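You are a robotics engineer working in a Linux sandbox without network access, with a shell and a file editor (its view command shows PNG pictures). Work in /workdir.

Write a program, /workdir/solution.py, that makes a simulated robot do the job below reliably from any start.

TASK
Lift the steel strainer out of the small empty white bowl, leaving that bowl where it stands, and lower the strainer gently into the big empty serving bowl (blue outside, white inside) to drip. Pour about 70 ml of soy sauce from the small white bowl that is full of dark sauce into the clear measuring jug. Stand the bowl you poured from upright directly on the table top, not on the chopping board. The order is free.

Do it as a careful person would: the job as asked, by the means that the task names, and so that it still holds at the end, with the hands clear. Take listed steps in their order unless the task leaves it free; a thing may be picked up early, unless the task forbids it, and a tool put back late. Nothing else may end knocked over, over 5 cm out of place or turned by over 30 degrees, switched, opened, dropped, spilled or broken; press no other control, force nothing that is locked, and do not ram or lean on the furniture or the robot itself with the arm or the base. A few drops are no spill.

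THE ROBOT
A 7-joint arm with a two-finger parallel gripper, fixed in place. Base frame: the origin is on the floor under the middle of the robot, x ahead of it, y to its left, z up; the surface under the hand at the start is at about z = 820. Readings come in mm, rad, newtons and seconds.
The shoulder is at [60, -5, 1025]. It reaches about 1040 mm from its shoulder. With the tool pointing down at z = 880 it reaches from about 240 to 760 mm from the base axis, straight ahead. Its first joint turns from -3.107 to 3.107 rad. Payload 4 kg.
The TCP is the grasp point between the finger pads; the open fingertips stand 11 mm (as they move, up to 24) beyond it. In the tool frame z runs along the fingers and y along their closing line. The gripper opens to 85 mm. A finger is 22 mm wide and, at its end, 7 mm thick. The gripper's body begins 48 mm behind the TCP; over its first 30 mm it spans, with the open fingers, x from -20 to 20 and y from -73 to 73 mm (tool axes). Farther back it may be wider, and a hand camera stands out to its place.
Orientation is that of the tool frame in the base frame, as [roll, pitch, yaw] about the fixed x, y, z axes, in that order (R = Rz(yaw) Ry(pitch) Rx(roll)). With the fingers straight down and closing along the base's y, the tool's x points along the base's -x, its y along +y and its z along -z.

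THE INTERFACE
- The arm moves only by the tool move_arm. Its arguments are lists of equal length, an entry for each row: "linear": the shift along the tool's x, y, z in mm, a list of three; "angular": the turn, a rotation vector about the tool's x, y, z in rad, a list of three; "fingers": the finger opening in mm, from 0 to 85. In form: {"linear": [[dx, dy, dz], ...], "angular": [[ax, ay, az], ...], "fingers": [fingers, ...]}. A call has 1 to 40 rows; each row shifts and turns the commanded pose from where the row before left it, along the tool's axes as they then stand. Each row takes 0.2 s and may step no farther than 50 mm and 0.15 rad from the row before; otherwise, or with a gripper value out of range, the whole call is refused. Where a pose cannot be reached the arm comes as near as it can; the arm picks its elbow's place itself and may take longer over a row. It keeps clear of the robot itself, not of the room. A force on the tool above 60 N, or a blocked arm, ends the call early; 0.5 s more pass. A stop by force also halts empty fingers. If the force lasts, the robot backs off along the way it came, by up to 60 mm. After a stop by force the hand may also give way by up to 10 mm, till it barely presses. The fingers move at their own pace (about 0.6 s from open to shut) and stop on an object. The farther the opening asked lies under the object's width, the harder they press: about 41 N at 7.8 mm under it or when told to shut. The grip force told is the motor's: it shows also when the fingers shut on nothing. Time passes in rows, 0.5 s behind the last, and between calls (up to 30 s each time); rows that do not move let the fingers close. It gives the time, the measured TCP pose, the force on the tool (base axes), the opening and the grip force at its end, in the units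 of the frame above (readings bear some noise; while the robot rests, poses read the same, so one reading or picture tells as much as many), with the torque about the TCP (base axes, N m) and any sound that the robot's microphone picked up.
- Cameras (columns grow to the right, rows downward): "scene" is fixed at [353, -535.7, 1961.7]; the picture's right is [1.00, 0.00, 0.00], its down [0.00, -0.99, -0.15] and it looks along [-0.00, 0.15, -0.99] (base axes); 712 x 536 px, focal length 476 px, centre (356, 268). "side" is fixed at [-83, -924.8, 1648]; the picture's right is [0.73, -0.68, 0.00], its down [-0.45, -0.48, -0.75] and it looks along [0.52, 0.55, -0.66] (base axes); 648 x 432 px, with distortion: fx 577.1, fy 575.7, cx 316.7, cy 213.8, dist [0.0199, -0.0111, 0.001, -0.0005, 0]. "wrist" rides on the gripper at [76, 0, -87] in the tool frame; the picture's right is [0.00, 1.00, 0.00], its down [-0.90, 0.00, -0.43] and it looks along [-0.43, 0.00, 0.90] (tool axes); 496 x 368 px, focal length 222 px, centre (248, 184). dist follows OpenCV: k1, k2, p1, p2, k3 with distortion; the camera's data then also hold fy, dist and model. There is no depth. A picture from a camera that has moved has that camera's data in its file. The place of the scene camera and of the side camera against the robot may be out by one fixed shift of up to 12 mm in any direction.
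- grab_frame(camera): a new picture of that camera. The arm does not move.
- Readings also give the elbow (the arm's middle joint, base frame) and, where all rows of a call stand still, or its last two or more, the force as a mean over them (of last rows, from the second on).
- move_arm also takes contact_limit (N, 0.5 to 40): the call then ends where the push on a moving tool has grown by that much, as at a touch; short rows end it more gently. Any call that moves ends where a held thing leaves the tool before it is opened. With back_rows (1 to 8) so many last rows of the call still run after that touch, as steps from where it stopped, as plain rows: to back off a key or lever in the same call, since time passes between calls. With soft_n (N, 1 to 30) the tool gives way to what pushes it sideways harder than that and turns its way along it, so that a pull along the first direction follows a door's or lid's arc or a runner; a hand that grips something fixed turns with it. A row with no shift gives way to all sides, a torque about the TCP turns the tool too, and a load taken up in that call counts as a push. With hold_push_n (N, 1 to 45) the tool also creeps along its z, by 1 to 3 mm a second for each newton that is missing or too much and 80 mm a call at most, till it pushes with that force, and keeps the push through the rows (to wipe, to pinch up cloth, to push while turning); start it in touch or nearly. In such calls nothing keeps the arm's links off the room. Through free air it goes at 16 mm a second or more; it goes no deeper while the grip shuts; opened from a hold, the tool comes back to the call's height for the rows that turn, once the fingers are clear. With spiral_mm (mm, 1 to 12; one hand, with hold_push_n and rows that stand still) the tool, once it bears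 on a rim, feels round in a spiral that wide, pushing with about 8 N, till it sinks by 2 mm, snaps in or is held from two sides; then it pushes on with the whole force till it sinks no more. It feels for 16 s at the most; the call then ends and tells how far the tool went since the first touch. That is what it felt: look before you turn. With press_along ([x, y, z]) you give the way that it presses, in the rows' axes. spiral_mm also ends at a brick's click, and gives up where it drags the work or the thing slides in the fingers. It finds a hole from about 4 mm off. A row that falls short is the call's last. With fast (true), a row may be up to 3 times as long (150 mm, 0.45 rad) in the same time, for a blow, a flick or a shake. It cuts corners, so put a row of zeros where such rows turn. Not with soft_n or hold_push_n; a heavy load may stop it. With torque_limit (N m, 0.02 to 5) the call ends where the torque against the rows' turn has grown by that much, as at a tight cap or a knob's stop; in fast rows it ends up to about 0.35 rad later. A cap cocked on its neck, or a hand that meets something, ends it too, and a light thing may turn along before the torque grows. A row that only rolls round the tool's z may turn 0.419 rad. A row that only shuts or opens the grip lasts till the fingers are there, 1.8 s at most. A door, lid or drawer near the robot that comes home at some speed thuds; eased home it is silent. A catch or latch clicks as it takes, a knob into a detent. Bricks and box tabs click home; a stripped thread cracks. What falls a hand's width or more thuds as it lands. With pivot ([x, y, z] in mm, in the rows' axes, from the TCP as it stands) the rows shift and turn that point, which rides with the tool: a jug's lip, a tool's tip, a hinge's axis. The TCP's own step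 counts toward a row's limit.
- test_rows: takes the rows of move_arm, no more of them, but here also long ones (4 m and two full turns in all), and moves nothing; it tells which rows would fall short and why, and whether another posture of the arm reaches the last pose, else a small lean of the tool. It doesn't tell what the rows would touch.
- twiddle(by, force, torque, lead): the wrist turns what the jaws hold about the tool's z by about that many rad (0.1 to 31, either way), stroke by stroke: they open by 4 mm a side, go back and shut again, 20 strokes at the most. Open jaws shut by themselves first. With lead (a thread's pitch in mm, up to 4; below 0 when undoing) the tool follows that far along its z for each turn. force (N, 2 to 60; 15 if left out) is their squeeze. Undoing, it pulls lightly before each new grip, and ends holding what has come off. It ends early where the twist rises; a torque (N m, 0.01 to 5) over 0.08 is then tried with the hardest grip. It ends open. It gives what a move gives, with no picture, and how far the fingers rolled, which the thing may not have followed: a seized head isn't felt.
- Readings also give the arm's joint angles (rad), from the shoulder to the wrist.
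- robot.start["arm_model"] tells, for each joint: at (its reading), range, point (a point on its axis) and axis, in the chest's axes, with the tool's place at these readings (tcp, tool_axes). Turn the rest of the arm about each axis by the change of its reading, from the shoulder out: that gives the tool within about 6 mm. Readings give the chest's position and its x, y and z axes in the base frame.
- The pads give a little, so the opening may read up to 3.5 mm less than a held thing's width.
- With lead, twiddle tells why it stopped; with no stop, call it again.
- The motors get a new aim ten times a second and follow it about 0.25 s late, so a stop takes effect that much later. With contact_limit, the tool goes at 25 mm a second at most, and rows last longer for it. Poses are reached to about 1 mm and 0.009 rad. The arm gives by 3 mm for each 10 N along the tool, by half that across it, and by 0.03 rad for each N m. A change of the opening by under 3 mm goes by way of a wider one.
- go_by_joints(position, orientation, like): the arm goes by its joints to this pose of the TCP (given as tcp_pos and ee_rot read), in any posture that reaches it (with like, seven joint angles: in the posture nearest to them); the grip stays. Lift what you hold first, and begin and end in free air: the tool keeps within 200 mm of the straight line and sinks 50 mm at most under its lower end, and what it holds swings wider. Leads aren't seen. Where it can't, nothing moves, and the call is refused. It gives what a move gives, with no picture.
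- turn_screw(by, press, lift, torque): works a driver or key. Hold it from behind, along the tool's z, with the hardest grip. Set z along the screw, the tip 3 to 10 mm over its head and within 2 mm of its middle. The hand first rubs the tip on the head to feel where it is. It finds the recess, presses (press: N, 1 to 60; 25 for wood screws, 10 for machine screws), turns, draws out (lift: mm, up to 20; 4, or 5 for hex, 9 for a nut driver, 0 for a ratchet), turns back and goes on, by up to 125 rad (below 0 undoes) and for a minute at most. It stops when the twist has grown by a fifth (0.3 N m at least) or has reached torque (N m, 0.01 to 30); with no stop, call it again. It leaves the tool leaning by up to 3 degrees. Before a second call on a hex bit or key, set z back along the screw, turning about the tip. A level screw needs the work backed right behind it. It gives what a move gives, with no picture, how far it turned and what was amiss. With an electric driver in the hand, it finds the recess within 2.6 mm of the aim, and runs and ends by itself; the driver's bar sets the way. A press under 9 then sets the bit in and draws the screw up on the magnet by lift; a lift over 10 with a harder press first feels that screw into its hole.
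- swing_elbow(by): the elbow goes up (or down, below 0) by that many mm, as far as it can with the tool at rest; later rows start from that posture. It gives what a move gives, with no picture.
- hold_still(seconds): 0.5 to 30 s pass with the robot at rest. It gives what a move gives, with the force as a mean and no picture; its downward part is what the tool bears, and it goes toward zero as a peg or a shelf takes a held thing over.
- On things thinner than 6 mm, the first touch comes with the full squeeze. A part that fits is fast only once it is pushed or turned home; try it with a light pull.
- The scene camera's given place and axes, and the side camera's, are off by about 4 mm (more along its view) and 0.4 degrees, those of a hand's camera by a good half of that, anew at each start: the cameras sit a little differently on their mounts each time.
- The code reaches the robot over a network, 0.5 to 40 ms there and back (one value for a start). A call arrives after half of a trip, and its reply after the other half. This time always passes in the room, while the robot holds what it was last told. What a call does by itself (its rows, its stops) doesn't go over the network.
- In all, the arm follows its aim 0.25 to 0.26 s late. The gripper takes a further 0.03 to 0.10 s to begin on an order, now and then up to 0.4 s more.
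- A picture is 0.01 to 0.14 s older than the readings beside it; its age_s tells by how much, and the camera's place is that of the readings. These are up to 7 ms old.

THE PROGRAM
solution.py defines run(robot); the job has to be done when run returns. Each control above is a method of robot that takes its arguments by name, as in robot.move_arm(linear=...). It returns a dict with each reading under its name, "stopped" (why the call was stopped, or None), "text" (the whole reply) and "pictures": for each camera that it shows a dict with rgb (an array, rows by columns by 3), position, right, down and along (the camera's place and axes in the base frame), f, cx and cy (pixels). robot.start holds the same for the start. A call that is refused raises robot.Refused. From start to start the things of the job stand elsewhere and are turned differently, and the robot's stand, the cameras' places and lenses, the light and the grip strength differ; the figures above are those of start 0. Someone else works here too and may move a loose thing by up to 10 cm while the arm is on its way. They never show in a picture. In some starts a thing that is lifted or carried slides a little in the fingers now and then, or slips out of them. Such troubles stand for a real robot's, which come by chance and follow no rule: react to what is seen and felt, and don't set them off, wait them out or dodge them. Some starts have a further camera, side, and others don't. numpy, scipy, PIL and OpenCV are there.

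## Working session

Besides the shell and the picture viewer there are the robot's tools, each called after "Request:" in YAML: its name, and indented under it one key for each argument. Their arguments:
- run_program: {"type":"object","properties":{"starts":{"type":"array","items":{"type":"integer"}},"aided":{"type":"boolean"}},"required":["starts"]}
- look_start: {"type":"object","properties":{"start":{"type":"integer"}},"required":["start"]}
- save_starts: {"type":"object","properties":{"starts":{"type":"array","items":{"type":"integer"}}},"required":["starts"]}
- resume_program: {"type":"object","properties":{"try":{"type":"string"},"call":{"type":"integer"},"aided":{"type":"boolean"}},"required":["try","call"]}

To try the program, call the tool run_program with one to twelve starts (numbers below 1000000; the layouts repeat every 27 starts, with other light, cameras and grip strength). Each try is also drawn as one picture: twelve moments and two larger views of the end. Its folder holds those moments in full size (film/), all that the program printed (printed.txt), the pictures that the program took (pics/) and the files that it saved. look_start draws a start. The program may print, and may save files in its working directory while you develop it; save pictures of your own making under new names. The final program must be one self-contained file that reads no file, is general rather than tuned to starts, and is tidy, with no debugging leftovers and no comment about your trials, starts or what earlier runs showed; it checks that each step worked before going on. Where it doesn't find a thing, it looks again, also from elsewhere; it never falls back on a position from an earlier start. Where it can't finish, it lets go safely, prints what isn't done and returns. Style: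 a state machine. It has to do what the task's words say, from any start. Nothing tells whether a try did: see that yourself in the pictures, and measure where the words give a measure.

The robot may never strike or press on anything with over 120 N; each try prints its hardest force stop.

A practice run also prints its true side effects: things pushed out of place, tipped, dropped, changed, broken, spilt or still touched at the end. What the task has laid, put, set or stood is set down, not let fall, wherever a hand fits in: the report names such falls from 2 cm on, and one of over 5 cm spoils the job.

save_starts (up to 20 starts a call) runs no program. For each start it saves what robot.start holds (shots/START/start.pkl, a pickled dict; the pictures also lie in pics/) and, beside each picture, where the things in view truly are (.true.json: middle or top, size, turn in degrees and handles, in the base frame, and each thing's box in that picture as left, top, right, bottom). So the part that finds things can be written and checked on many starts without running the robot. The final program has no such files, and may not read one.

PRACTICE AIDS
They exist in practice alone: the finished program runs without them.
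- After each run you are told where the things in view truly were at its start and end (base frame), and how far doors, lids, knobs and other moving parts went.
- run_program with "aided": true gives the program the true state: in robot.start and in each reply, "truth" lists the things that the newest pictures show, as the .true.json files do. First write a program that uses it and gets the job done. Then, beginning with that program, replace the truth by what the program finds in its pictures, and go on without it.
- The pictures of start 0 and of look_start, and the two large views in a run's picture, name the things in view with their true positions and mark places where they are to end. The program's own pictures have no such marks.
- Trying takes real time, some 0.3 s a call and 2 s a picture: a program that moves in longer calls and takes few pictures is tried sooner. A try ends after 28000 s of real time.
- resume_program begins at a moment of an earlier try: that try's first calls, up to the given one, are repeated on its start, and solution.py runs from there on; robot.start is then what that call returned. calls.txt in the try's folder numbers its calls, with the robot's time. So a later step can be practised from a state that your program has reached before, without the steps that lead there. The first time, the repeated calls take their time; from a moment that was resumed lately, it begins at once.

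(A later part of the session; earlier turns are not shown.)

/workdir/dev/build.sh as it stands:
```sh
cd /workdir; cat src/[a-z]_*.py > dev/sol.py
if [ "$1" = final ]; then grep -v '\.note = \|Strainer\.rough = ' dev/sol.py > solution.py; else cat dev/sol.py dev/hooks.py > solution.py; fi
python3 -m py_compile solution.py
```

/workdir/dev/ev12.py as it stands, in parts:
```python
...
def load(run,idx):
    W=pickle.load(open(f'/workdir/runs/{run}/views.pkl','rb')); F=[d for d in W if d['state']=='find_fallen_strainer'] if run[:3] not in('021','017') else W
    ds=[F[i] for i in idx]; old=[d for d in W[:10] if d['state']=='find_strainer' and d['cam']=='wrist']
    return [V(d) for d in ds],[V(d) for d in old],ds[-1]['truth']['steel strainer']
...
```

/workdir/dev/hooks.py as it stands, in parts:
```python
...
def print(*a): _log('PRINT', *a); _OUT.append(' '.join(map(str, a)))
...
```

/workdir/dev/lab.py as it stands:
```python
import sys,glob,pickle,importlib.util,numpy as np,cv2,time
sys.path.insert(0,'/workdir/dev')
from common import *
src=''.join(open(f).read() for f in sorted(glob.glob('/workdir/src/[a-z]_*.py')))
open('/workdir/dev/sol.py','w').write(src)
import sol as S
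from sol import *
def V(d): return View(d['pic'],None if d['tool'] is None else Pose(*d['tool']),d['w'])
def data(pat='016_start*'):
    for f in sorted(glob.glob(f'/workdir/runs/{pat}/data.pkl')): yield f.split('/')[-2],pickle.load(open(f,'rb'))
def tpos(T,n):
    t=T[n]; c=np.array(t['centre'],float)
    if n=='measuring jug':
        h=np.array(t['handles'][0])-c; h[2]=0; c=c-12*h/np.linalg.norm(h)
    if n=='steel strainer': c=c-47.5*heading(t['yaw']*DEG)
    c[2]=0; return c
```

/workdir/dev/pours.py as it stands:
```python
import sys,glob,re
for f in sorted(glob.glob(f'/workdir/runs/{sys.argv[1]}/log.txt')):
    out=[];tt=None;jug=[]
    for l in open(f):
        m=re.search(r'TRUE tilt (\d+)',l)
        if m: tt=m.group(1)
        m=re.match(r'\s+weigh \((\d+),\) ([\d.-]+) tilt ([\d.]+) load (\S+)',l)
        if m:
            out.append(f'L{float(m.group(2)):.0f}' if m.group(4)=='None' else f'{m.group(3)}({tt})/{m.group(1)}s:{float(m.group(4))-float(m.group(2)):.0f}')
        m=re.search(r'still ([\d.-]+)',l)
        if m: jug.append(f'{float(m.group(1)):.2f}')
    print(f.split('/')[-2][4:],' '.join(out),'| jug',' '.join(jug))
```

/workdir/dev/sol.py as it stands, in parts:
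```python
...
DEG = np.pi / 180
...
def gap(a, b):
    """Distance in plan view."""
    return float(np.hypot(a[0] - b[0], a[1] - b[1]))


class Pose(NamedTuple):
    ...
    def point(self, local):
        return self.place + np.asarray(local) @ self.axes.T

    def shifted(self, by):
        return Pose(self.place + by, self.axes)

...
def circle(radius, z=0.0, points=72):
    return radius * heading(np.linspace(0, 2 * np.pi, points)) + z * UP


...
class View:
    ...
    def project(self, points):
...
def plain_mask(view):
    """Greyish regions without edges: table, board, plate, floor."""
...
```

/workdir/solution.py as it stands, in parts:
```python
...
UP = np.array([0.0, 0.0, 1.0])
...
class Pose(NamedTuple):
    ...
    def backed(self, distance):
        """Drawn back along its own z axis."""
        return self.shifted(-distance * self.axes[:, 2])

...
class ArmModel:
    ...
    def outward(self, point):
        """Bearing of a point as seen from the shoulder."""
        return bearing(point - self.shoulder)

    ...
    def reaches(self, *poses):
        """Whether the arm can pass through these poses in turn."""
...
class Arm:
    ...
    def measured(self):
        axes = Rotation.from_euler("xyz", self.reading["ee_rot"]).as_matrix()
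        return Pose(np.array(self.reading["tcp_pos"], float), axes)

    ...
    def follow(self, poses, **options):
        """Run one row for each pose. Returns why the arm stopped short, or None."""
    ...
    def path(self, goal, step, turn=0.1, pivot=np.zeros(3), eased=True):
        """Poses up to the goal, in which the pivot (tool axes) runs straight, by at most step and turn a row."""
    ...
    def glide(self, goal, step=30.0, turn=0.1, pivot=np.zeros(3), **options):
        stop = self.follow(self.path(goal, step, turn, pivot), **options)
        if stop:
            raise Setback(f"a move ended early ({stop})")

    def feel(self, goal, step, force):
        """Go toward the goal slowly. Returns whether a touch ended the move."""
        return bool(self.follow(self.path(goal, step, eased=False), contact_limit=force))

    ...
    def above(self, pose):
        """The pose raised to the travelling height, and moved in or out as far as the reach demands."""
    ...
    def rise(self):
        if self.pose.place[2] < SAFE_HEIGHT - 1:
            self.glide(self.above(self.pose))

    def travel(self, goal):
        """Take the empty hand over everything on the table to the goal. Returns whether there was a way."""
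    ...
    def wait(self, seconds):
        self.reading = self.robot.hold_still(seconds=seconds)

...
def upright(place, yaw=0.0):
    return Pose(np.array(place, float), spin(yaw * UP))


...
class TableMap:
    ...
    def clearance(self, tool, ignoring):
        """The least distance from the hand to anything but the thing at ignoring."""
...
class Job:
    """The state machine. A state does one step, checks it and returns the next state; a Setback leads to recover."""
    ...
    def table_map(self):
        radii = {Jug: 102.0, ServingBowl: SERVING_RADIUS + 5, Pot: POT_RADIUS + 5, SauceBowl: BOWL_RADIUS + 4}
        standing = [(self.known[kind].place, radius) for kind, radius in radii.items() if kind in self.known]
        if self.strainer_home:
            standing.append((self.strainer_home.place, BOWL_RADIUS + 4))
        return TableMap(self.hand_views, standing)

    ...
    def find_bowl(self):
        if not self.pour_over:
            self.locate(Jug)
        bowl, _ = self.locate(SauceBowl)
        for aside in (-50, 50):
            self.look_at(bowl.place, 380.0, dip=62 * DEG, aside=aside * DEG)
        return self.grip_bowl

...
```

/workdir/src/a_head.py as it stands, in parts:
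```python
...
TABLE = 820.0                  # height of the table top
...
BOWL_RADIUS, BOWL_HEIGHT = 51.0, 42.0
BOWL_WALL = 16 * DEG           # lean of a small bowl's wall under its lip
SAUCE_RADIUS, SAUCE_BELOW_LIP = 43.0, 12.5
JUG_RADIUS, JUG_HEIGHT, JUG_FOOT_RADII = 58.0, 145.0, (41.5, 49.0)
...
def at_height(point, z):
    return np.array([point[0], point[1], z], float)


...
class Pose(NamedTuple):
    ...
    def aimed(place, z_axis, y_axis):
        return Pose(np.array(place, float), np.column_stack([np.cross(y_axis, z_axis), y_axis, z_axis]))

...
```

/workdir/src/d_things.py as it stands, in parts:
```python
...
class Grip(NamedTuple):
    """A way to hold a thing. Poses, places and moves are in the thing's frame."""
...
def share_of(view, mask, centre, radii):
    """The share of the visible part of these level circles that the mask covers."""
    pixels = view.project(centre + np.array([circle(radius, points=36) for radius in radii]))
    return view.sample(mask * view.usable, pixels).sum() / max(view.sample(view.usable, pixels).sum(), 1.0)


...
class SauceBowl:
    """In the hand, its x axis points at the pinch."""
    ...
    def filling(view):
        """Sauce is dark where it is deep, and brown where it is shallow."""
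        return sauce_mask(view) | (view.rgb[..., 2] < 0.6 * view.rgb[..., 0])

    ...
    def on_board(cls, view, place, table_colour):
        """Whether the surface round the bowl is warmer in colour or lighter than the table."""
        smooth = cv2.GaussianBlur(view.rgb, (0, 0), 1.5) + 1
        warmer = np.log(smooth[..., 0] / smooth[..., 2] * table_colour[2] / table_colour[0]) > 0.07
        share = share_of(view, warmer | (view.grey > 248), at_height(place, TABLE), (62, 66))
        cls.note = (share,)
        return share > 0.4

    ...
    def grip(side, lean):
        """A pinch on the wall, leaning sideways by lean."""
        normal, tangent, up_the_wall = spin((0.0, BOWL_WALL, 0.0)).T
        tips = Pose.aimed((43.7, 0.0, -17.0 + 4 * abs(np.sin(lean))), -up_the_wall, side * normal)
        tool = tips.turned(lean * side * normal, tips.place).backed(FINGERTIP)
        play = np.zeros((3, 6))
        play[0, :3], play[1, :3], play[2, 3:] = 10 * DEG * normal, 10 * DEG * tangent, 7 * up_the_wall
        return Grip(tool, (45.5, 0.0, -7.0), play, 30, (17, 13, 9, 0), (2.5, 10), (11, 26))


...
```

View /workdir/dev/v40.png

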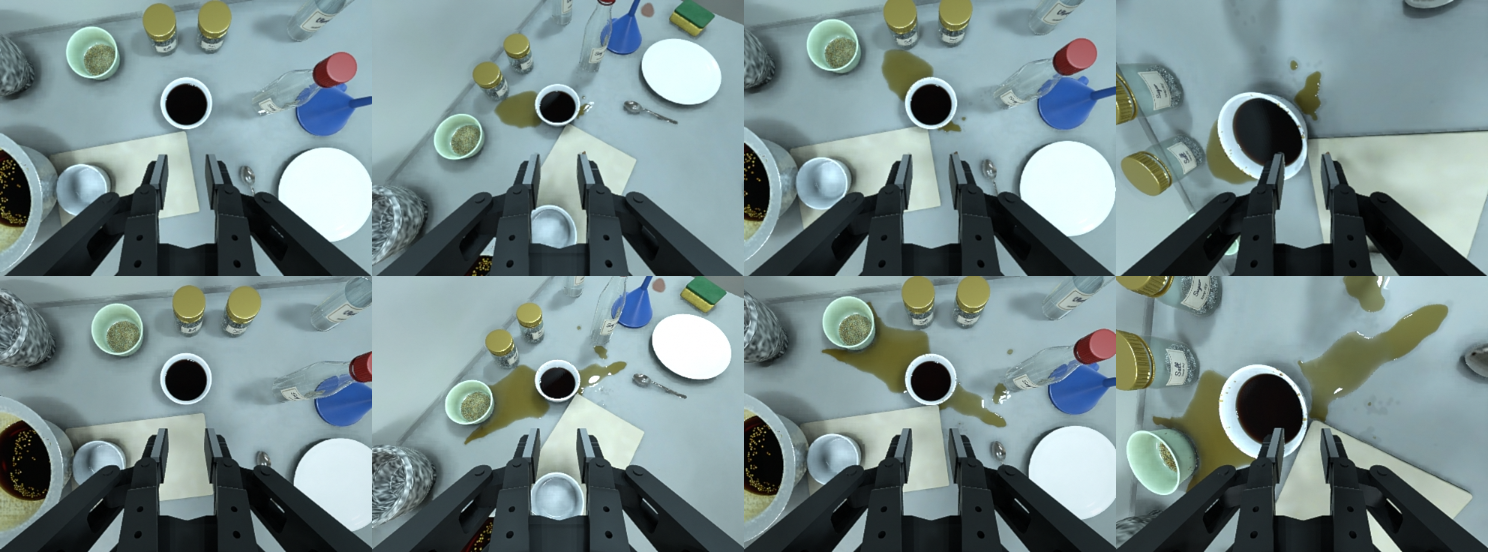

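```bash
cd /workdir && python3 - <<'E'
import re
p='src/d_things.py'; s=open(p).read()
s=s.replace('''        """Whether the surface round the bowl is warmer in colour or lighter than the table."""''','''        """Whether the surface round the bowl, spilt sauce apart, is warmer in colour or lighter than the table."""''')
s=s.replace('''        share = share_of(view, warmer | (view.grey > 248), at_height(place, TABLE), (62, 66))''','''        share = share_of(view, warmer & ~cls.filling(view) | (view.grey > 248), at_height(place, TABLE), (62, 66))''')
s=s.replace('''        tips = Pose.aimed((43.7, 0.0, -17.0 + 4 * abs(np.sin(lean))), -up_the_wall, side * normal)''','''        lip = np.array([BOWL_RADIUS - 2.4, 0.0, 0.0])
        tips = Pose.aimed(lip - (PINCH_DEPTH - 4 * abs(np.sin(lean))) * up_the_wall, -up_the_wall, side * normal)''')
s=s.replace('''return Grip(tool, (45.5, 0.0, -7.0), play''','''return Grip(tool, tuple(lip - 0.45 * PINCH_DEPTH * up_the_wall), play''')
open(p,'w').write(s)
p='src/a_head.py'; s=open(p).read()
s=s.replace('''SAUCE_RADIUS, SAUCE_BELOW_LIP''','''PINCH_DEPTH = 24.0             # how far down that wall the fingertips reach
SAUCE_RADIUS, SAUCE_BELOW_LIP''',1)
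open(p,'w').write(s)
E
sh dev/build.sh; cd dev; cat > ev9.py <<'E'
from lab import *
bad=0;n=0;lo=1;hi=0
for f in sorted(glob.glob('/workdir/runs/0[23][0-9]_*/views.pkl')):
    W=pickle.load(open(f,'rb')); hv=[]
    for i,d in enumerate(W):
        if d['cam']!='wrist' or d['inside']: continue
        if d['state'] not in ('grip_bowl','check_bowl'): continue
        t=d['truth'].get('small bowl')
        if not t or t['tilt']>5: continue
        c=np.array(t['centre'],float)
        if np.linalg.norm(d['pic']['position']-c)<280 or d['tool'][0][2]<1000: continue
        if i and W[i-1]['state']==d['state']: continue
        v=V(d)
        sm=cv2.GaussianBlur(v.rgb,(0,0),2)+1
        # table colour: plain pixels' median
        m=plain_mask(v)>0; col=np.median(sm[m],axis=0)
        r=SauceBowl.on_board(v,c,col); on=c[2]>843; n+=1
        if on: lo=min(lo,SauceBowl.note[0])
        else: hi=max(hi,SauceBowl.note[0])
        if r!=on: bad+=1; print(f.split('/')[-2],i,d['state'],c,SauceBowl.note)
print(n,bad,lo,hi)
E
python3 ev9.py
```

```text
029_start141 34 grip_bowl [ 663. -561.  841.] (np.float32(0.48441568),)
029_start141 42 grip_bowl [ 659. -563.  841.] (np.float32(0.47359213),)
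034_start137 35 grip_bowl [ 577. -657.  841.] (np.float32(0.4336887),)
65 3 0.625 0.48441568
```

Request:
run_program:
  starts: [137,155,156,212,218,141,148,201]
  aided: true

```text
start 137: the program ran to its end; ended at 586 s after 159 calls; force stops 0; side effects: none; picture: runs/035_start137/film.png
truly, at the start (base frame, mm): steel strainer middle [595.0, -376.0, 851.0], turned 142.0 degrees; serving bowl middle [568.0, 19.0, 870.0], turned 130.0 degrees; small bowl middle [609.0, -655.0, 841.0], turned -123.0 degrees; measuring jug middle [302.0, -180.0, 892.0], turned 18.0 degrees; work table top [587.0, -375.0, 820.0], turned -135.0 degrees
truly, at the end (base frame, mm): steel strainer middle [551.0, 18.0, 861.0], turned -177.0 degrees; serving bowl middle [568.0, 19.0, 870.0], turned 130.0 degrees; small bowl middle [350.0, -379.0, 841.0], turned -10.0 degrees; measuring jug middle [302.0, -180.0, 892.0], turned 18.0 degrees; work table top [587.0, -375.0, 820.0], turned -135.0 degrees
slid sauce bowl [1.88, 9.17, 1.09] | Done; about 73 ml poured. tilt 33.0

start 155: the program ran to its end; ended at 515 s after 152 calls; force stops 0; side effects: none; picture: runs/035_start155/film.png
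truly, at the start (base frame, mm): steel strainer middle [525.0, -376.0, 851.0], turned 142.0 degrees; serving bowl middle [432.0, -36.0, 870.0], turned -146.0 degrees; small bowl middle [461.0, -547.0, 845.0], turned 155.0 degrees; measuring jug middle [172.0, -331.0, 892.0], turned -142.0 degrees; work table top [516.0, -375.0, 820.0], turned -135.0 degrees
truly, at the end (base frame, mm): steel strainer middle [421.0, -23.0, 860.0], turned 135.0 degrees; serving bowl middle [432.0, -36.0, 870.0], turned -146.0 degrees; small bowl middle [394.0, -265.0, 841.0], turned -89.0 degrees; measuring jug middle [172.0, -331.0, 892.0], turned -142.0 degrees; work table top [516.0, -375.0, 820.0], turned -135.0 degrees
slid strainer [2.5, -6.52, 0.61] | Done; about 66 ml poured. tilt 31.5

start 156: the program ran to its end; ended at 441 s after 144 calls; force stops 0; side effects: none; picture: runs/035_start156/film.png
truly, at the start (base frame, mm): steel strainer middle [560.0, -411.0, 851.0], turned 142.0 degrees; serving bowl middle [499.0, -63.0, 870.0], turned 144.0 degrees; small bowl middle [487.0, -566.0, 845.0], turned 13.0 degrees; measuring jug middle [325.0, -309.0, 892.0], turned -92.0 degrees; work table top [552.0, -410.0, 820.0], turned -135.0 degrees
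truly, at the end (base frame, mm): steel strainer middle [481.0, -65.0, 861.0], turned 178.0 degrees; serving bowl middle [499.0, -63.0, 870.0], turned 144.0 degrees; small bowl middle [306.0, -486.0, 841.0], turned 70.0 degrees; measuring jug middle [325.0, -309.0, 892.0], turned -92.0 degrees; work table top [552.0, -410.0, 820.0], turned -135.0 degrees
slid strainer [1.73, -9.22, 0.33] | slid sauce bowl [3.11, 1.92, 0.0] | Done; about 72 ml poured. tilt 31.7

start 212: the program ran to its end; ended at 512 s after 153 calls; force stops 0; side effects: none; picture: runs/035_start212/film.png
truly, at the start (base frame, mm): steel strainer middle [595.0, -376.0, 851.0], turned 142.0 degrees; serving bowl middle [433.0, -131.0, 870.0], turned 57.0 degrees; small bowl middle [565.0, -674.0, 841.0], turned -82.0 degrees; measuring jug middle [142.0, -370.0, 892.0], turned -159.0 degrees; work table top [587.0, -375.0, 820.0], turned -135.0 degrees
truly, at the end (base frame, mm): steel strainer middle [416.0, -128.0, 861.0], turned 162.0 degrees; serving bowl middle [433.0, -131.0, 870.0], turned 57.0 degrees; small bowl middle [363.0, -372.0, 841.0], turned 20.0 degrees; measuring jug middle [142.0, -370.0, 892.0], turned -159.0 degrees; work table top [587.0, -375.0, 820.0], turned -135.0 degrees; right table drawer middle [216.0, -450.0, 721.0], slid to 0.0 (shut 0.0, open 320.0)
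truly, parts that move: right table drawer slides from 0 (shut) to 320 (open) mm: 0 at the start, 0 to 0 on the way, 0 at the end; left table drawer slides from 0 (shut) to 320 (open) mm: 0 at the start, 0 to 0 on the way, 0 at the end
slid sauce bowl [2.16, 6.94, 0.5] | Done; about 65 ml poured. tilt 31.9

start 218: the program ran to its end; ended at 739 s after 246 calls; force stops 0; side effects: spilled 25 ml or g; something was spilt; picture: runs/035_start218/film.png
truly, at the start (base frame, mm): steel strainer middle [595.0, -376.0, 851.0], turned 142.0 degrees; serving bowl middle [568.0, 19.0, 870.0], turned 130.0 degrees; small bowl middle [609.0, -655.0, 841.0], turned -123.0 degrees; measuring jug middle [302.0, -180.0, 892.0], turned 18.0 degrees; work table top [587.0, -375.0, 820.0], turned -135.0 degrees
truly, at the end (base frame, mm): steel strainer middle [551.0, 19.0, 861.0], turned -178.0 degrees; serving bowl middle [568.0, 19.0, 870.0], turned 130.0 degrees; small bowl middle [477.0, -251.0, 841.0], turned -23.0 degrees; measuring jug middle [302.0, -180.0, 892.0], turned 18.0 degrees; work table top [587.0, -375.0, 820.0], turned -135.0 degrees
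lift_bowl: a move ended early (stopped in row 7: the held thing left the tool; the commanded pose is now the measured one) | carry_to_jug: the jug is not where it was, or out of reach | Done; about 70 ml poured. | The sauce bowl slipped from the fingers on the way, and may have spilt some sauce. tilt 36.4

start 141: the program ran to its end; ended at 792 s after 212 calls; force stops 0; side effects: spilled 58 ml or g; something was spilt; picture: runs/035_start141/film.png
truly, at the start (base frame, mm): steel strainer middle [595.0, -376.0, 851.0], turned 142.0 degrees; serving bowl middle [469.0, -74.0, 870.0], turned -37.0 degrees; small bowl middle [671.0, -566.0, 841.0], turned -111.0 degrees; measuring jug middle [221.0, -370.0, 892.0], turned -155.0 degrees; work table top [587.0, -375.0, 820.0], turned -135.0 degrees
truly, at the end (base frame, mm): steel strainer middle [452.0, -71.0, 861.0], turned 170.0 degrees; serving bowl middle [469.0, -74.0, 870.0], turned -37.0 degrees; small bowl middle [456.0, -308.0, 841.0], turned -73.0 degrees; measuring jug middle [221.0, -370.0, 892.0], turned -155.0 degrees; work table top [587.0, -375.0, 820.0], turned -135.0 degrees; teaspoon middle [329.0, -605.0, 827.0], turned -35.0 degrees
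lift_bowl: a move ended early (stopped in row 11: the held thing left the tool; the commanded pose is now the measured one) | slid sauce bowl [-1.23, 3.23, -0.13] | Not done: the pour is not as asked (46 ml left the bowl) | The sauce bowl slipped from the fingers on the way, and may have spilt some sauce. tilt 59.0

start 148: the program ran to its end; ended at 658 s after 168 calls; force stops 0; side effects: none; picture: runs/035_start148/film.png
truly, at the start (base frame, mm): steel strainer middle [631.0, -411.0, 851.0], turned 142.0 degrees; serving bowl middle [608.0, -85.0, 870.0], turned -135.0 degrees; small bowl middle [540.0, -569.0, 845.0], turned 46.0 degrees; measuring jug middle [188.0, -446.0, 892.0], turned -78.0 degrees; work table top [622.0, -410.0, 820.0], turned -135.0 degrees
truly, at the end (base frame, mm): steel strainer middle [592.0, -82.0, 861.0], turned 172.0 degrees; serving bowl middle [608.0, -85.0, 870.0], turned -135.0 degrees; small bowl middle [341.0, -293.0, 841.0], turned -162.0 degrees; measuring jug middle [188.0, -446.0, 892.0], turned -78.0 degrees; work table top [622.0, -410.0, 820.0], turned -135.0 degrees
truly, parts that move: right table drawer slides from 0 (shut) to 320 (open) mm: 0 at the start, 0 to 0 on the way, 0 at the end
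slid sauce bowl [-6.83, 1.42, 0.3] | Done; about 79 ml poured. tilt 35.3

start 201: the program ran to its end; ended at 586 s after 161 calls; force stops 0; side effects: none; picture: runs/035_start201/film.png
truly, at the start (base frame, mm): steel strainer middle [489.0, -411.0, 851.0], turned 142.0 degrees; serving bowl middle [394.0, -134.0, 870.0], turned -43.0 degrees; small bowl middle [302.0, -423.0, 841.0], turned -35.0 degrees; measuring jug middle [48.0, -484.0, 892.0], turned 121.0 degrees; work table top [481.0, -410.0, 820.0], turned -135.0 degrees
truly, at the end (base frame, mm): steel strainer middle [377.0, -134.0, 861.0], turned -178.0 degrees; serving bowl middle [394.0, -134.0, 870.0], turned -43.0 degrees; small bowl middle [170.0, -286.0, 841.0], turned 74.0 degrees; measuring jug middle [48.0, -484.0, 892.0], turned 121.0 degrees; work table top [481.0, -410.0, 820.0], turned -135.0 degrees; teaspoon middle [223.0, -640.0, 827.0], turned -35.0 degrees; side plate middle [110.0, -732.0, 830.0], turned -135.0 degrees
slid sauce bowl [2.88, 3.05, 0.0] | Done; about 67 ml poured. tilt 35.5
```

```bash
cd /workdir && for s in 137 155 156 212 218 141 148 201; do echo "== $s"; awk '/STATE grip_bowl/{p=1} p' runs/035_start$s/log.txt | grep -E -B2 "hold \[" | grep -E "move|hold" | sed -e 's/\[[^]]*\]$//' | cut -c1-110 | tr '\n' ' '; echo;  awk '/STATE grip_bowl/{p=1} p' runs/035_start$s/log.txt | grep track | awk '{k=$2 $3 $4; if (k!=l) print; l=k}' | cut -c1-140; done
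```

```text
== 137
  move 147.5 [560.9, -655.1, 860.8] F [-0.26, -0.37, 0.05] w 6.1       hold [-3.66, 0.99, -1.96] 0.99 
   track [0.0, 0.0, 0.0] [0.0, 0.0, 0.0] tilt 0.3 0.98 TRUE tilt 3 err [ 1. -5. -3.]
   track [0.94, 0.86, 0.42] [-1.17, 0.0, 2.62] tilt 1.3 0.77 TRUE tilt 3 err [ 6.  1. -5.]
   track [1.55, 4.99, 0.73] [-2.45, -0.06, 5.61] tilt 27.7 0.65 TRUE tilt 27 err [ 5.  2. -6.]
   track [5.68, 5.45, 2.36] [-5.17, -0.31, 13.52] tilt 28.4 0.79 TRUE tilt 32 err [  5.   1. -12.]
   track [1.88, 9.17, 1.09] [-2.75, 0.51, 6.3] tilt 5.6 0.98 TRUE tilt 5 err [ 5.  3. -6.]
== 155
  move 146.7 [424.4, -514.4, 864.8] F [-0.2, 0.21, 0.04] w 5.8       hold [-1.27, 4.31, -5.68] 0.97 
   track [0.0, 0.0, 0.0] [0.0, 0.0, 0.0] tilt 0.2 0.96 TRUE tilt 3 err [-0.  0. -3.]
   track [0.9, 1.33, 0.0] [-0.0, 0.0, 0.05] tilt 1.5 0.9 TRUE tilt 3 err [ 1.  0. -3.]
== 156
  move 142.6 [455.2, -524.5, 864.9] F [-0.2, 0.05, -0.22] w 5.1       hold [2.34, 5.86, -9.28] 0.93 
   track [0.0, 0.0, 0.0] [0.0, 0.0, 0.0] tilt 0.2 0.98 TRUE tilt 3 err [ 0.  0. -3.]
   track [2.2, 1.54, 0.0] [0.0, -0.0, 3.5] tilt 2.6 0.91 TRUE tilt 3 err [ 1. -1. -5.]
   track [5.39, 1.74, -0.04] [0.14, -0.19, 8.54] tilt 24.7 0.73 TRUE tilt 27 err [-1. -1. -8.]
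   track [3.11, 1.92, 0.0] [0.01, 0.2, 4.35] tilt 2.2 0.84 TRUE tilt 2 err [ 1. -1. -6.]
== 212
  move 138.5 [522.9, -650.1, 861.9] F [-0.54, 0.22, -0.12] w 5.4       hold [-3.55, 1.51, -0.48] 0.96 
   track [0.0, 0.0, 0.0] [0.0, 0.0, 0.0] tilt 0.1 0.97 TRUE tilt 3 err [-1. -3. -2.]
   track [1.66, 3.25, 0.35] [-0.79, -0.0, 3.74] tilt 3.7 0.96 TRUE tilt 5 err [ 1. -3. -4.]
   track [2.16, 6.94, 0.5] [-1.2, -0.08, 6.38] tilt 3.6 1.0 TRUE tilt 4 err [ 2. -3. -6.]
== 218
  move 143.3 [558.8, -655.4, 860.8] F [0.83, 0.13, 1.14] w 6.0       hold [0.11, 1.83, -10.66] 0.97   move 207.4 [531.9, -651.9, 862.5] F [0.68, 0.28, 0.43] w 6.1       hold [-1.46, 0.88, -6.05] 0.97   move 304.3 [296.5, -391.5, 861.1] F [0.06, -0.15, 0.41] w 5.7       hold [3.26, 3.0, -9.51] 0.91 
   track [0.0, 0.0, 0.0] [0.0, 0.0, 0.0] tilt 0.3 0.99 TRUE tilt 3 err [ 1. -5. -3.]
   track [2.37, 2.71, 1.06] [-2.43, 0.0, 5.45] tilt 3.6 0.98 TRUE tilt 3 err [ 3. -4. -3.]
   track [0.0, 0.0, 0.0] [0.0, 0.0, 0.0] tilt 0.1 0.95 TRUE tilt 3 err [-0. -1. -3.]
   track [2.4, 1.49, -0.0] [0.0, 0.0, 4.13] tilt 2.7 0.85 TRUE tilt 3 err [ 1. -0. -5.]
   track [4.88, 1.76, -0.03] [0.09, -0.14, 7.47] tilt 20.6 0.69 TRUE tilt 22 err [ 0. -1. -7.]
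   track [6.43, 1.51, -0.06] [0.16, -0.33, 9.7] tilt 32.1 0.67 TRUE tilt 35 err [-1. -2. -8.]
   track [4.72, 1.85, -0.02] [0.1, -0.09, 7.61] tilt 2.2 0.73 TRUE tilt 3 err [ 2.  1. -7.]
   track [2.82, -1.14, -0.11] [0.13, -0.18, 8.65] tilt 3.4 0.77 TRUE tilt 4 err [ 2.  1. -6.]
== 141
  move 140.2 [634.7, -534.4, 860.4] F [-0.45, 0.17, 0.18] w 6.7       hold [2.47, -8.51, -3.96] 0.64   move 206.7 [593.9, -548.2, 863.9] F [-0.05, 0.01, 0.29] w 5.8       hold [-3.23, -7.19, -4.74] 0.52 
   track [4.37, -1.73, -1.95] [3.28, 0.0, 7.37] tilt 5.0 0.98 TRUE tilt 4 err [ 7.  1. -8.]
   track [0.0, 0.0, 0.0] [0.0, 0.0, 0.0] tilt 0.2 0.51 TRUE tilt 4 err [-0. -2. -4.]
   track [7.15, 7.64, 0.0] [0.0, 0.0, -8.56] tilt 10.2 0.58 TRUE tilt 4 err [-3. -4. 10.]
   track [-3.06, -0.84, 0.15] [0.43, -0.4, -5.36] tilt 12.9 0.44 TRUE tilt 11 err [-2. -2. -1.]
   track [-2.48, -0.5, 0.15] [0.34, -0.06, 1.05] tilt 0.8 0.37 TRUE tilt 6 err [-1. -2. -3.]
   track [-3.41, -0.34, 0.14] [0.36, -0.19, -2.01] tilt 46.5 0.43 TRUE tilt 40 err [-2. -2.  1.]
   track [-6.23, 1.01, 0.09] [0.39, -0.49, -6.93] tilt 52.9 0.53 TRUE tilt 44 err [-1. -3.  4.]
   track [-3.18, 3.65, -0.08] [0.56, 0.57, 2.8] tilt 4.1 0.43 TRUE tilt 8 err [-2. -1. -2.]
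   track [-5.18, 4.26, -0.03] [0.28, 0.33, -1.69] tilt 1.9 0.46 TRUE tilt 6 err [-3. -2.  0.]
   track [-1.97, 3.45, -0.12] [0.75, 0.9, 4.6] tilt 3.4 0.44 TRUE tilt 8 err [ 0. -2. -4.]
   track [-3.98, 3.97, -0.06] [0.51, 0.76, 0.72] tilt 2.0 0.42 TRUE tilt 5 err [ 0. -4. -2.]
   track [-2.76, 3.59, -0.09] [0.7, 0.95, 3.35] tilt 1.1 0.46 TRUE tilt 7 err [ 1. -3. -3.]
   track [-1.23, 3.23, -0.13] [0.88, 1.09, 6.35] tilt 1.5 0.45 TRUE tilt 6 err [ 1. -1. -4.]
== 148
  move 142.5 [506.9, -533.8, 866.1] F [-0.25, 0.38, -0.04] w 5.7       hold [4.04, 3.05, -8.96] 0.96 
   track [0.0, 0.0, 0.0] [0.0, 0.0, 0.0] tilt 0.0 0.97 TRUE tilt 3 err [ 0.  0. -2.]
   track [-0.05, 3.9, 0.0] [-0.0, -0.0, 6.76] tilt 3.7 0.95 TRUE tilt 4 err [ 0.  1. -3.]
   track [-1.07, 5.43, 0.03] [0.17, 0.0, 9.19] tilt 1.9 0.96 TRUE tilt 1 err [ 0.  0. -3.]
   track [-3.44, 2.52, 0.17] [0.06, -0.02, 8.04] tilt 22.1 0.96 TRUE tilt 19 err [ 1.  1. -0.]
   track [-4.84, -2.71, 0.36] [-0.15, -0.3, 3.33] tilt 5.2 0.8 TRUE tilt 3 err [1. 3. 2.]
   track [-2.95, 2.67, 0.18] [-0.41, 0.16, 8.86] tilt 5.5 0.74 TRUE tilt 6 err [ 1.  1. -1.]
   track [-6.83, 1.42, 0.3] [-0.18, 0.43, 13.95] tilt 3.8 0.95 TRUE tilt 2 err [ 0.  1. -2.]
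== 201
  move 141.0 [254.9, -420.4, 860.2] F [-0.11, -0.05, -0.26] w 5.5       hold [0.78, 3.62, -10.45] 0.99 
   track [0.0, 0.0, 0.0] [0.0, 0.0, 0.0] tilt 0.2 0.96 TRUE tilt 3 err [ 0.  0. -4.]
   track [2.88, 3.05, 0.0] [0.0, 0.0, 5.36] tilt 4.0 0.84 TRUE tilt 4 err [-0.  2. -7.]
```

```bash
cd /workdir && awk '/STATE carry_to_jug/{p=1} p' runs/035_start218/log.txt | grep -E "STATE|measure|PRINT|pic .* (scene|side)" | cut -c1-150 | head -50; python3 dev/pours.py '035_*'
```

```text
STATE carry_to_jug 215.2
PRINT carry_to_jug: the jug is not where it was, or out of reach
STATE recover 215.2
STATE put_down 215.2
STATE release 239.7
STATE choose 247.0
STATE find_bowl 247.9
   measure measuring jug [289.87, -185.34] -> ([290.29, -184.49], np.float64(0.0)) [0.87, 1.0]
   measure sauce bowl [347.52, -396.01] -> ([348.13, -396.34], np.float64(0.0)) [0.99, 1.0, 1.0, 1.0]
STATE grip_bowl 274.1
   measure sauce bowl [347.63, -396.84] -> ([348.0, -396.46], np.float64(0.0)) [0.98, 1.0, 1.0, 1.0]
   measure sauce bowl [348.0, -396.46] -> ([344.86, -398.64], np.float64(0.0)) [0.98, 0.85, 1.0, 0.98]
STATE lift_bowl 304.3
STATE carry_to_jug 311.9
   measure measuring jug [289.79, -186.49] -> ([290.13, -185.69], np.float64(0.0)) [0.75, 0.84]
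STATE pour 413.4
STATE put_down 702.0
STATE release 723.4
STATE check_bowl 730.4
   measure sauce bowl [480.02, -250.37] -> ([479.62, -250.62], np.float64(0.0)) [0.99, 1.0, 0.96, 1.0]
STATE check_jug 736.2
   measure measuring jug [289.63, -186.19] -> ([289.99, -184.33], np.float64(0.0)) [0.87, 1.0]
STATE choose 739.1
STATE finish 739.1
STATE report 739.1
PRINT Done; about 70 ml poured.
PRINT The sauce bowl slipped from the fingers on the way, and may have spilt some sauce.
start137 L194 23.3(22)/60s:24 27.1(26)/60s:45 31.8(31)/60s:65 33.0(32)/60s:73 | jug 0.80 0.82 0.80 0.73
start141 L134 23.3(18)/60s:-2 33.1(28)/60s:1 42.2(37)/60s:25 46.5(40)/60s:34 53.5(44)/60s:41 59.0(50)/60s:46 | jug 0.90 0.78 0.71 0.65 0.65 0.65
start148 L193 23.3(20)/60s:21 27.9(25)/60s:43 32.9(30)/60s:63 34.1(31)/60s:61 35.3(32)/60s:79 | jug 0.90 0.83 0.83 0.92 0.91
start155 L194 23.3(20)/60s:11 30.3(27)/60s:62 31.5(28)/60s:66 | jug 0.95 0.75 0.77
start156 L192 23.3(22)/60s:28 31.7(34)/60s:72 | jug 0.95 0.91
start201 L191 23.3(20)/60s:15 29.2(25)/60s:43 34.3(30)/60s:60 35.5(32)/60s:67 | jug 0.68 0.61 0.66 0.71
start212 L191 23.3(23)/60s:33 30.5(30)/60s:59 31.9(31)/60s:65 | jug 0.78 0.69 0.71
start218 L168 23.3(22)/60s:8 30.8(32)/60s:52 33.7(35)/60s:53 36.4(39)/60s:70 | jug 0.90 0.90 0.94 0.95
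```

```bash
cd /workdir && cat > dev/ev10.py <<'E'
import glob,re
rows=[]
for f in sorted(glob.glob('/workdir/runs/0[1-3][0-9]_*/log.txt')):
    L=open(f).read().split('\n')
    for i,l in enumerate(L):
        if l.startswith('STATE lift_bowl'):
            seg=[]
            for m in L[i+1:]:
                if m.startswith('STATE'): break
                seg.append(m)
            tr=[re.findall(r'\[([^]]*)\]',m) for m in seg if m.strip().startswith('track')]
            out=any('left the' in m for m in seg)
            try: sl=[round(sum(float(x)**2 for x in t[1].split(','))**.5,1) for t in tr[:3]]
            except Exception: continue
            mv=[m.split() for m in seg if m.strip().startswith('move')]
            rows.append((f.split('/')[-2],sl,out,[ (m[4].strip(']'), m[m.index('w')+1]) for m in mv[:2]]))
print(len(rows))
for r in rows:
    if r[2] or (r[1] and max(r[1])>2): print(*r)
E
python3 dev/ev10.py
```

```text
61
018_start128 [2.2, 1.0, 0.5] False [('884.7', '5.1'), ('942.8', '5.1')]
018_start135 [2.1, 2.6, 2.4] False [('879.3', '5.7'), ('937.3', '5.7')]
023_start141 [2.1] True [('879.8', '5.5'), ('915.6', '0.0')]
023_start148 [0.0] True [('885.2', '5.6'), ('940.1', '0.0')]
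029_start137 [0.0] True [('877.8', '5.8'), ('933.5', '0.0')]
029_start141 [5.6] True [('877.2', '5.7'), ('943.3', '0.2')]
029_start141 [2.5] True [('882.5', '5.0'), ('939.4', '0.0')]
029_start155 [0.0, 0.0, 7.1] False [('882.0', '5.6'), ('942.6', '5.6')]
034_start137 [9.8] True [('877.5', '4.9'), ('947.6', '0.1')]
034_start155 [9.1, 10.8, 10.8] False [('882.5', '5.2'), ('950.1', '5.2')]
034_start212 [0.0] True [('878.2', '5.5'), ('935.7', '0.0')]
035_start141 [8.1] True [('870.6', '6.7'), ('939.7', '0.0')]
035_start148 [0.0, 6.8, 6.8] False [('876.2', '5.7'), ('936.5', '5.7')]
035_start218 [0.0, 0.0] True [('870.9', '6.0'), ('930.2', '6.0')]
035_start218 [6.0, 6.0, 6.0] False [('872.4', '5.9'), ('938.0', '5.9')]
```

```bash
cd /workdir/dev && cat > v41.py <<'E'
from lab import *
ims=[]
for run in ('035_start141','029_start141','034_start137'):
    W=pickle.load(open(f'/workdir/runs/{run}/views.pkl','rb'))
    g=[i for i,d in enumerate(W) if d['state']=='lift_bowl'][0]
    row=[]
    for i in (g-3,g-2,g-1,g):
        d=W[i]; v=V(d); t=d['truth']['small bowl']
        print(run,i,d['state'],t['centre'],t['tilt'],d['w'])
        im=np.asarray(d['pic']['rgb']).astype(np.uint8).copy()
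        if d['inside']:
            p=v.tool@Pose(*d['inside']).shifted(d['offset'])
            for q in v.project(p.point(circle(BOWL_RADIUS,points=40))): cv2.circle(im,tuple(int(x) for x in q),1,(255,0,0),-1)
        row.append(cv2.resize(im,(372,276)))
    ims.append(np.hstack(row))
cv2.imwrite('/workdir/dev/v41.png',np.vstack(ims)[...,::-1])
E
python3 v41.py; grep -h -o "grip_force[^,]*" /workdir/runs/035_start141/calls.txt | sort | uniq -c | sort -rn | head -3; head -c 600 /workdir/runs/035_start141/calls.txt
```

```text
035_start141 26 grip_bowl [671.0, -566.0, 841.0] 0 29.5
035_start141 27 grip_bowl [671.0, -566.0, 841.0] 0 29.5
035_start141 28 grip_bowl [665.0, -573.0, 843.0] 4 6.7
035_start141 29 lift_bowl [665.0, -573.0, 854.0] 4 6.7
029_start141 26 grip_bowl [671.0, -566.0, 841.0] 0 29.4
029_start141 27 grip_bowl [671.0, -566.0, 841.0] 0 29.4
029_start141 28 grip_bowl [666.0, -572.0, 842.0] 2 5.7
029_start141 29 lift_bowl [666.0, -571.0, 853.0] 2 5.7
034_start137 27 grip_bowl [609.0, -655.0, 841.0] 0 29.8
034_start137 28 grip_bowl [609.0, -655.0, 841.0] 0 29.8
034_start137 29 grip_bowl [610.0, -653.0, 842.0] 1 6.2
034_start137 30 lift_bowl [612.0, -653.0, 842.0] 1 4.9
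1 1.2 s move_arm
2 9.4 s go_by_joints
3 9.4 s grab_frame
4 9.4 s grab_frame
5 9.5 s grab_frame
6 12.5 s go_by_joints
7 12.5 s grab_frame
8 15.7 s go_by_joints
9 15.7 s grab_frame
10 15.8 s grab_frame
11 15.8 s grab_frame
12 21.1 s go_by_joints
13 21.1 s grab_frame
14 26.3 s go_by_joints
15 27.4 s move_arm
16 27.4 s grab_frame
17 28.8 s move_arm
18 29.9 s move_arm
19 31.6 s go_by_joints
20 33.4 s move_arm
21 37.7 s move_arm
22 37.8 s grab_frame
23 41.1 s move_arm
24 42.1 s move_arm
25 43.0 s move_arm
26 43.9 s move_arm
27 43.9 s grab_frame
28 45.5 s move_arm
29 45.5 s grab_frame
30 46.9 s move_
```

View /workdir/dev/v41.png

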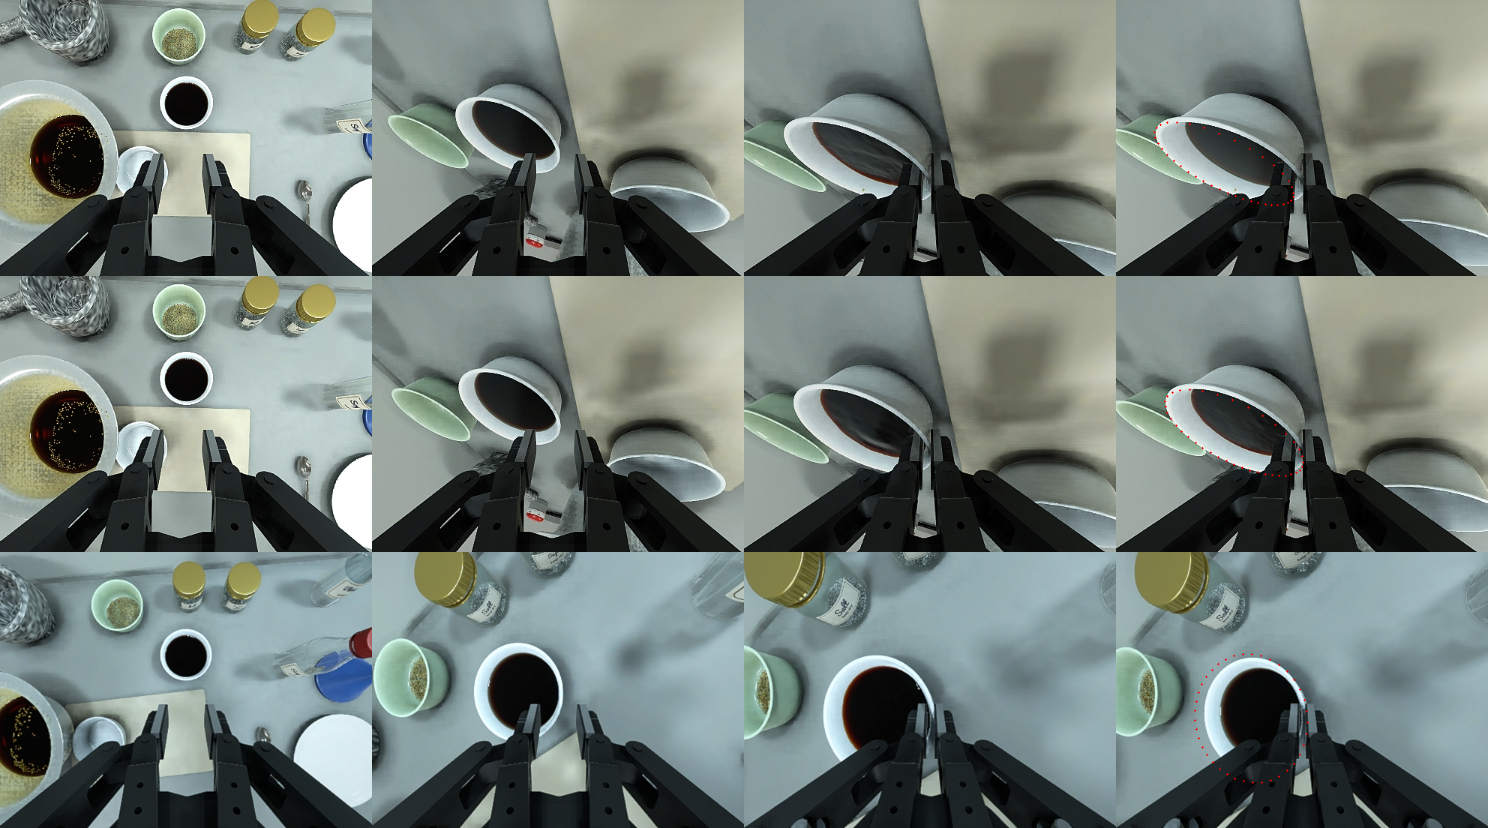

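```bash
cd /workdir && for d in runs/031_* runs/032_*; do echo "${d#runs/}: $(tail -n 3 $d/printed.txt | cut -c1-260 | tr '\n' '~')"; done; ls runs/031_start141; ls dev/*.py | tr '\n' ' '
```

```text
031_start124: lean 24~
031_start137: lean 24 SLIP lift 3 at 69 in row 10: w 5.6~
031_start141:   File "solution.py", line 231, in glide~    raise Setback(f"a move ended early ({stop})")~<run_path>.Setback: a move ended early (stopped in row 2: the held thing left the tool; the commanded pose is now the measured one)~
031_start147:   File "solution.py", line 231, in glide~    raise Setback(f"a move ended early ({stop})")~<run_path>.Setback: a move ended early (stopped in row 1: the held thing left the tool; the commanded pose is now the measured one)~
031_start148: lean 0~
031_start201: lean 0~
031_start203: lean 0~
031_start205: lean -24~
031_start27: lean 24~
032_start137: lean 24 SLIP lift 1 at 69  w 5.5 force [-0.27, -0.03, 0.04]~
032_start141: lean -12 SLIP lift 7 at 69 in row 10: w 5.2 force [0.15, -0.08, 0.1]~
032_start147: lean 0~
032_start148: lean 0 SLIP lift 0 at 52 in row 8:  w 5.2 force [0.07, 0.11, 0.05]~
032_start201: lean 0 SLIP lift 6 at 66  w 5.2 force [-0.01, 0.07, 0.04]~
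032_start205: lean 24 SLIP lift 2 at 61 in row 9:  w 5.6 force [0.02, 0.02, -0.11]~
calls.txt
film
film.png
pics
printed.txt
solution.py
dev/base0.py dev/common.py dev/ev1.py dev/ev10.py dev/ev11.py dev/ev12.py dev/ev13.py dev/ev14.py dev/ev2.py dev/ev3.py dev/ev4.py dev/ev5.py dev/ev6.py dev/ev7.py dev/ev8.py dev/ev9.py dev/exp_bowl.py dev/exp_coll2.py dev/exp_collect.py dev/exp_dens.py dev/exp_drop.py dev/exp_hand.py dev/exp_pour.py dev/exp_slip.py dev/exp_str.py dev/final_v1.py dev/final_v2.py dev/hooks.py dev/kin0.py dev/lab.py dev/last_solution.py dev/lib0.py dev/pours.py dev/sol.py dev/v1.py dev/v2.py dev/v3.py dev/v4.py dev/v40.py dev/v41.py dev/v5.py dev/v6.py dev/v7.py dev/v8.py dev/v9.py 
```

```bash
cd /workdir/dev && cat > ev11.py <<'E'
from lab import *
import re
rows=[]
for f in sorted(glob.glob('/workdir/runs/0[1-3][0-9]_*/views.pkl')):
    W=pickle.load(open(f,'rb')); L=open(f.replace('views.pkl','log.txt')).read().split('STATE ')
    outs=['left the' in s for s in L if s.startswith('lift_bowl')]
    holds=[]
    for i,d in enumerate(W):
        if d['state']=='lift_bowl' and W[i-1]['state']=='grip_bowl':
            t=Pose(*W[i-1]['tool']); holds.append((round(np.arcsin(t.axes[2,0])/DEG), round(gap(t.place,(60,-5)))))
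    name=f.split('/')[-2]; s=int(name.split('start')[1])
    for h,o in zip(holds,outs): rows.append((h[0],s%27,s,name[:3],h[1],o))
import collections
by=collections.defaultdict(list)
for r in rows: by[round(r[0]/12)*12].append(r)
for k in sorted(by):
    print(k,len(by[k]),sum(r[5] for r in by[k]),' '.join(f"{r[2]}{'*' if r[5] else ''}" for r in sorted(by[k],key=lambda r:r[2])))
E
python3 ev11.py
```

```text
-24 3 3 141* 141* 141*
-12 1 0 131
0 40 2 120 125 127 128 129 132 133 133 134 134 136 138 139 140 141* 141 141 142 143 144 145 146 147 147 148* 148 148 149 150 152 154 155 155 155 156 156 156 201 212 218
12 5 1 126 137 153 212* 212
24 12 3 130 135 137 137* 137 137* 137 141 151 157 218* 218
```

```bash
cd /workdir && cat dev/exp_slip.py; sed -n '/def grip(side/,/return Grip/p' src/d_things.py
```

```text
DEPTH, SHUT = __DEPTH__, __SHUT__
def _grip(side, lean):
    g = _grip0(side, lean); up = spin((0.0, BOWL_WALL, 0.0)).T[2]
    return g._replace(tool=g.tool.shifted((17 - DEPTH) / up[2] * up), closing=(17, 13, 9, SHUT))
_grip0 = SauceBowl.grip; SauceBowl.grip = staticmethod(_grip)
def run(robot):
    job = Job(robot); arm = job.arm; T = {}
    for t in robot.start['truth']:
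        if t['name'] == 'small bowl' and 'small bowl' in T: continue
        T[t['name']] = t
    st = next(t for t in robot.start['truth'] if t['name'] == 'steel strainer')['centre']
    b = [t for t in robot.start['truth'] if t['name'] == 'small bowl' and gap(t['centre'], st) > 75][0]
    for K, t in ((SauceBowl, b), (Jug, T['measuring jug']), (ServingBowl, T['serving bowl'])): job.known[K] = upright(at_height(t['centre'], K.top))
    job.pour_over = True; arm.grip(30); out = []
    job.find_bowl(); job.grip_bowl(); tool = arm.pose; grip = job.hold.grip
    out.append(f'lean {np.arcsin(grip.tool.axes[1, 2]) / DEG:.0f}')
    for n in range(10):
        arm.follow(arm.path(tool.shifted(10 * UP), 3.0, 0.06)); w = arm.width
        stop = arm.follow(arm.path(tool.shifted(70 * UP), 10.0, 0.06))
        if not stop and arm.width > 0.8: stop = arm.follow(arm.path(tool.shifted(90 * UP), 10.0, 0.06))
        if stop or arm.width < 0.8:
            out.append(f'SLIP lift {n} at {arm.measured.place[2] - tool.place[2]:.0f} {(stop or "")[8:18]} w {w}')
            arm.wait(2); out.append(f"force {arm.reading['mean force']}"); break
        arm.glide(tool.shifted(14 * UP), 12.0); arm.feel(tool, 2.0, 2.5); arm.grip(11, 26); arm.glide(tool.backed(45), 15.0)
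        pose = SauceBowl.confirm(arm.look(), tool @ grip.tool.inverse())
        if not pose: out.append('lost'); break
        tool = pose @ grip.tool; arm.grip(30); arm.feel(tool, 3.0, 4.0); arm.grip(*grip.closing)
    else:
        arm.grip(11, 26); arm.glide(tool.backed(45), 15.0); arm.rise()
    print(*out)
    def grip(side, lean):
        """A pinch on the wall, leaning sideways by lean."""
        normal, tangent, up_the_wall = spin((0.0, BOWL_WALL, 0.0)).T
        lip = np.array([BOWL_RADIUS - 2.4, 0.0, 0.0])
        tips = Pose.aimed(lip - (PINCH_DEPTH - 4 * abs(np.sin(lean))) * up_the_wall, -up_the_wall, side * normal)
        tool = tips.turned(lean * side * normal, tips.place).backed(FINGERTIP)
        play = np.zeros((3, 6))
        play[0, :3], play[1, :3], play[2, 3:] = 10 * DEG * normal, 10 * DEG * tangent, 7 * up_the_wall
        return Grip(tool, tuple(lip - 0.45 * PINCH_DEPTH * up_the_wall), play, 30, (17, 13, 9, 0), (2.5, 10), (11, 26))
```

```bash
cd /workdir && cat > dev/exp_slip2.py <<'E'

def run(robot):
    global PINCH_DEPTH, BOWL_WALL
    job = Job(robot); arm = job.arm; T = {}
    for t in robot.start['truth']: T.setdefault(t['name'], t)
    st = T['steel strainer']['centre']
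    def bowl_of(r):
        b = [t for t in r['truth'] if t['name'] == 'small bowl' and gap(t['centre'], st) > 75]
        return b[0] if b else None
    b = bowl_of(robot.start)
    for K, t in ((SauceBowl, b), (Jug, T['measuring jug']), (ServingBowl, T['serving bowl'])): job.known[K] = upright(at_height(t['centre'], K.top))
    job.pour_over = True; arm.grip(30); out = []
    job.find_bowl(); table = job.table_map(); place0 = np.array(b['centre'], float)
    rng = np.random.default_rng(); order = [c for _ in range(6) for c in rng.permutation([(0, 17), (24, 17), (0, 22), (24, 22)])]
    best = {}
    def choose(lean, c):
        home = arm.model.outward(c) + np.pi; opts = []
        for turn, side, l in itertools.product(range(-135, 136, 15), (1, -1), {lean, -lean}):
            pose, grip = upright(c + 21 * UP, home + turn * DEG), SauceBowl.grip(side, l * DEG)
            room = min(table.clearance((pose @ grip.tool).backed(back), place0) for back in (0, 60, 120))
            opts.append((min(room, 25.0) - 0.04 * abs(turn) + 0.01 * room, room, home + turn * DEG, side, l))
        for o in sorted(opts, reverse=True):
            tool = upright(c + 21 * UP, o[2]) @ SauceBowl.grip(o[3], o[4] * DEG).tool
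            if o[1] > 3 and arm.model.reaches(tool.shifted(70 * UP), tool, tool.backed(120), arm.above(tool.backed(120))): return o[2:]
    try:
        for lean, depth in order:
            PINCH_DEPTH, BOWL_WALL = depth * 1.04, (16 if depth == 17 else 18) * DEG
            c = np.array(b['centre'], float)
            if lean not in best or gap(best[lean][0], c) > 10: best[lean] = (c, choose(lean, c))
            if not best[lean][1]: continue
            yaw, side, l = best[lean][1]; grip = SauceBowl.grip(side, l * DEG)
            tool = upright(c + 21 * UP, yaw) @ grip.tool
            arm.grip(30); arm.travel(tool.backed(120)); arm.glide(tool.backed(40), step=15.0)
            b = bowl_of(robot.grab_frame(camera='wrist'))
            if not b or b['tilt'] > 10: out.append('tipped'); break
            c = np.array(b['centre'], float); tool = upright(c + 21 * UP, yaw) @ grip.tool
            if arm.feel(tool, 3.0, 4.0): out.append('met'); break
            arm.grip(*grip.closing)
            arm.follow(arm.path(tool.shifted(10 * UP), 3.0, 0.06)); w = arm.width
            stop = arm.follow(arm.path(tool.shifted(70 * UP), 10.0, 0.06))
            if not stop: arm.wait(1)
            if stop or arm.width < 0.8:
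                out.append(f'{l}/{depth}:OUT@{arm.measured.place[2] - tool.place[2]:.0f}')
                arm.follow([arm.pose]); arm.grip(30); arm.wait(2); b = bowl_of(robot.grab_frame(camera='wrist')); arm.rise()
                if not b: break
                continue
            t = bowl_of(robot.grab_frame(camera='wrist')); slid = 70 - (t['centre'][2] - c[2]) if t else 0
            out.append(f'{l}/{depth}:{slid:.0f},{t and t["tilt"]}')
            arm.glide(tool.shifted((8 + max(slid, 0) + (t['tilt'] if t else 0)) * UP), 12.0); arm.feel(tool, 2.0, 2.5); arm.grip(11, 26); arm.glide(tool.backed(45), 15.0)
    except Setback as e: out.append(str(e)[:60])
    open('res.txt', 'w').write(' '.join(out))
E
cat src/[a-z]_*.py dev/exp_slip2.py > solution.py && python3 -m py_compile solution.py
```

```text
(no output)
```

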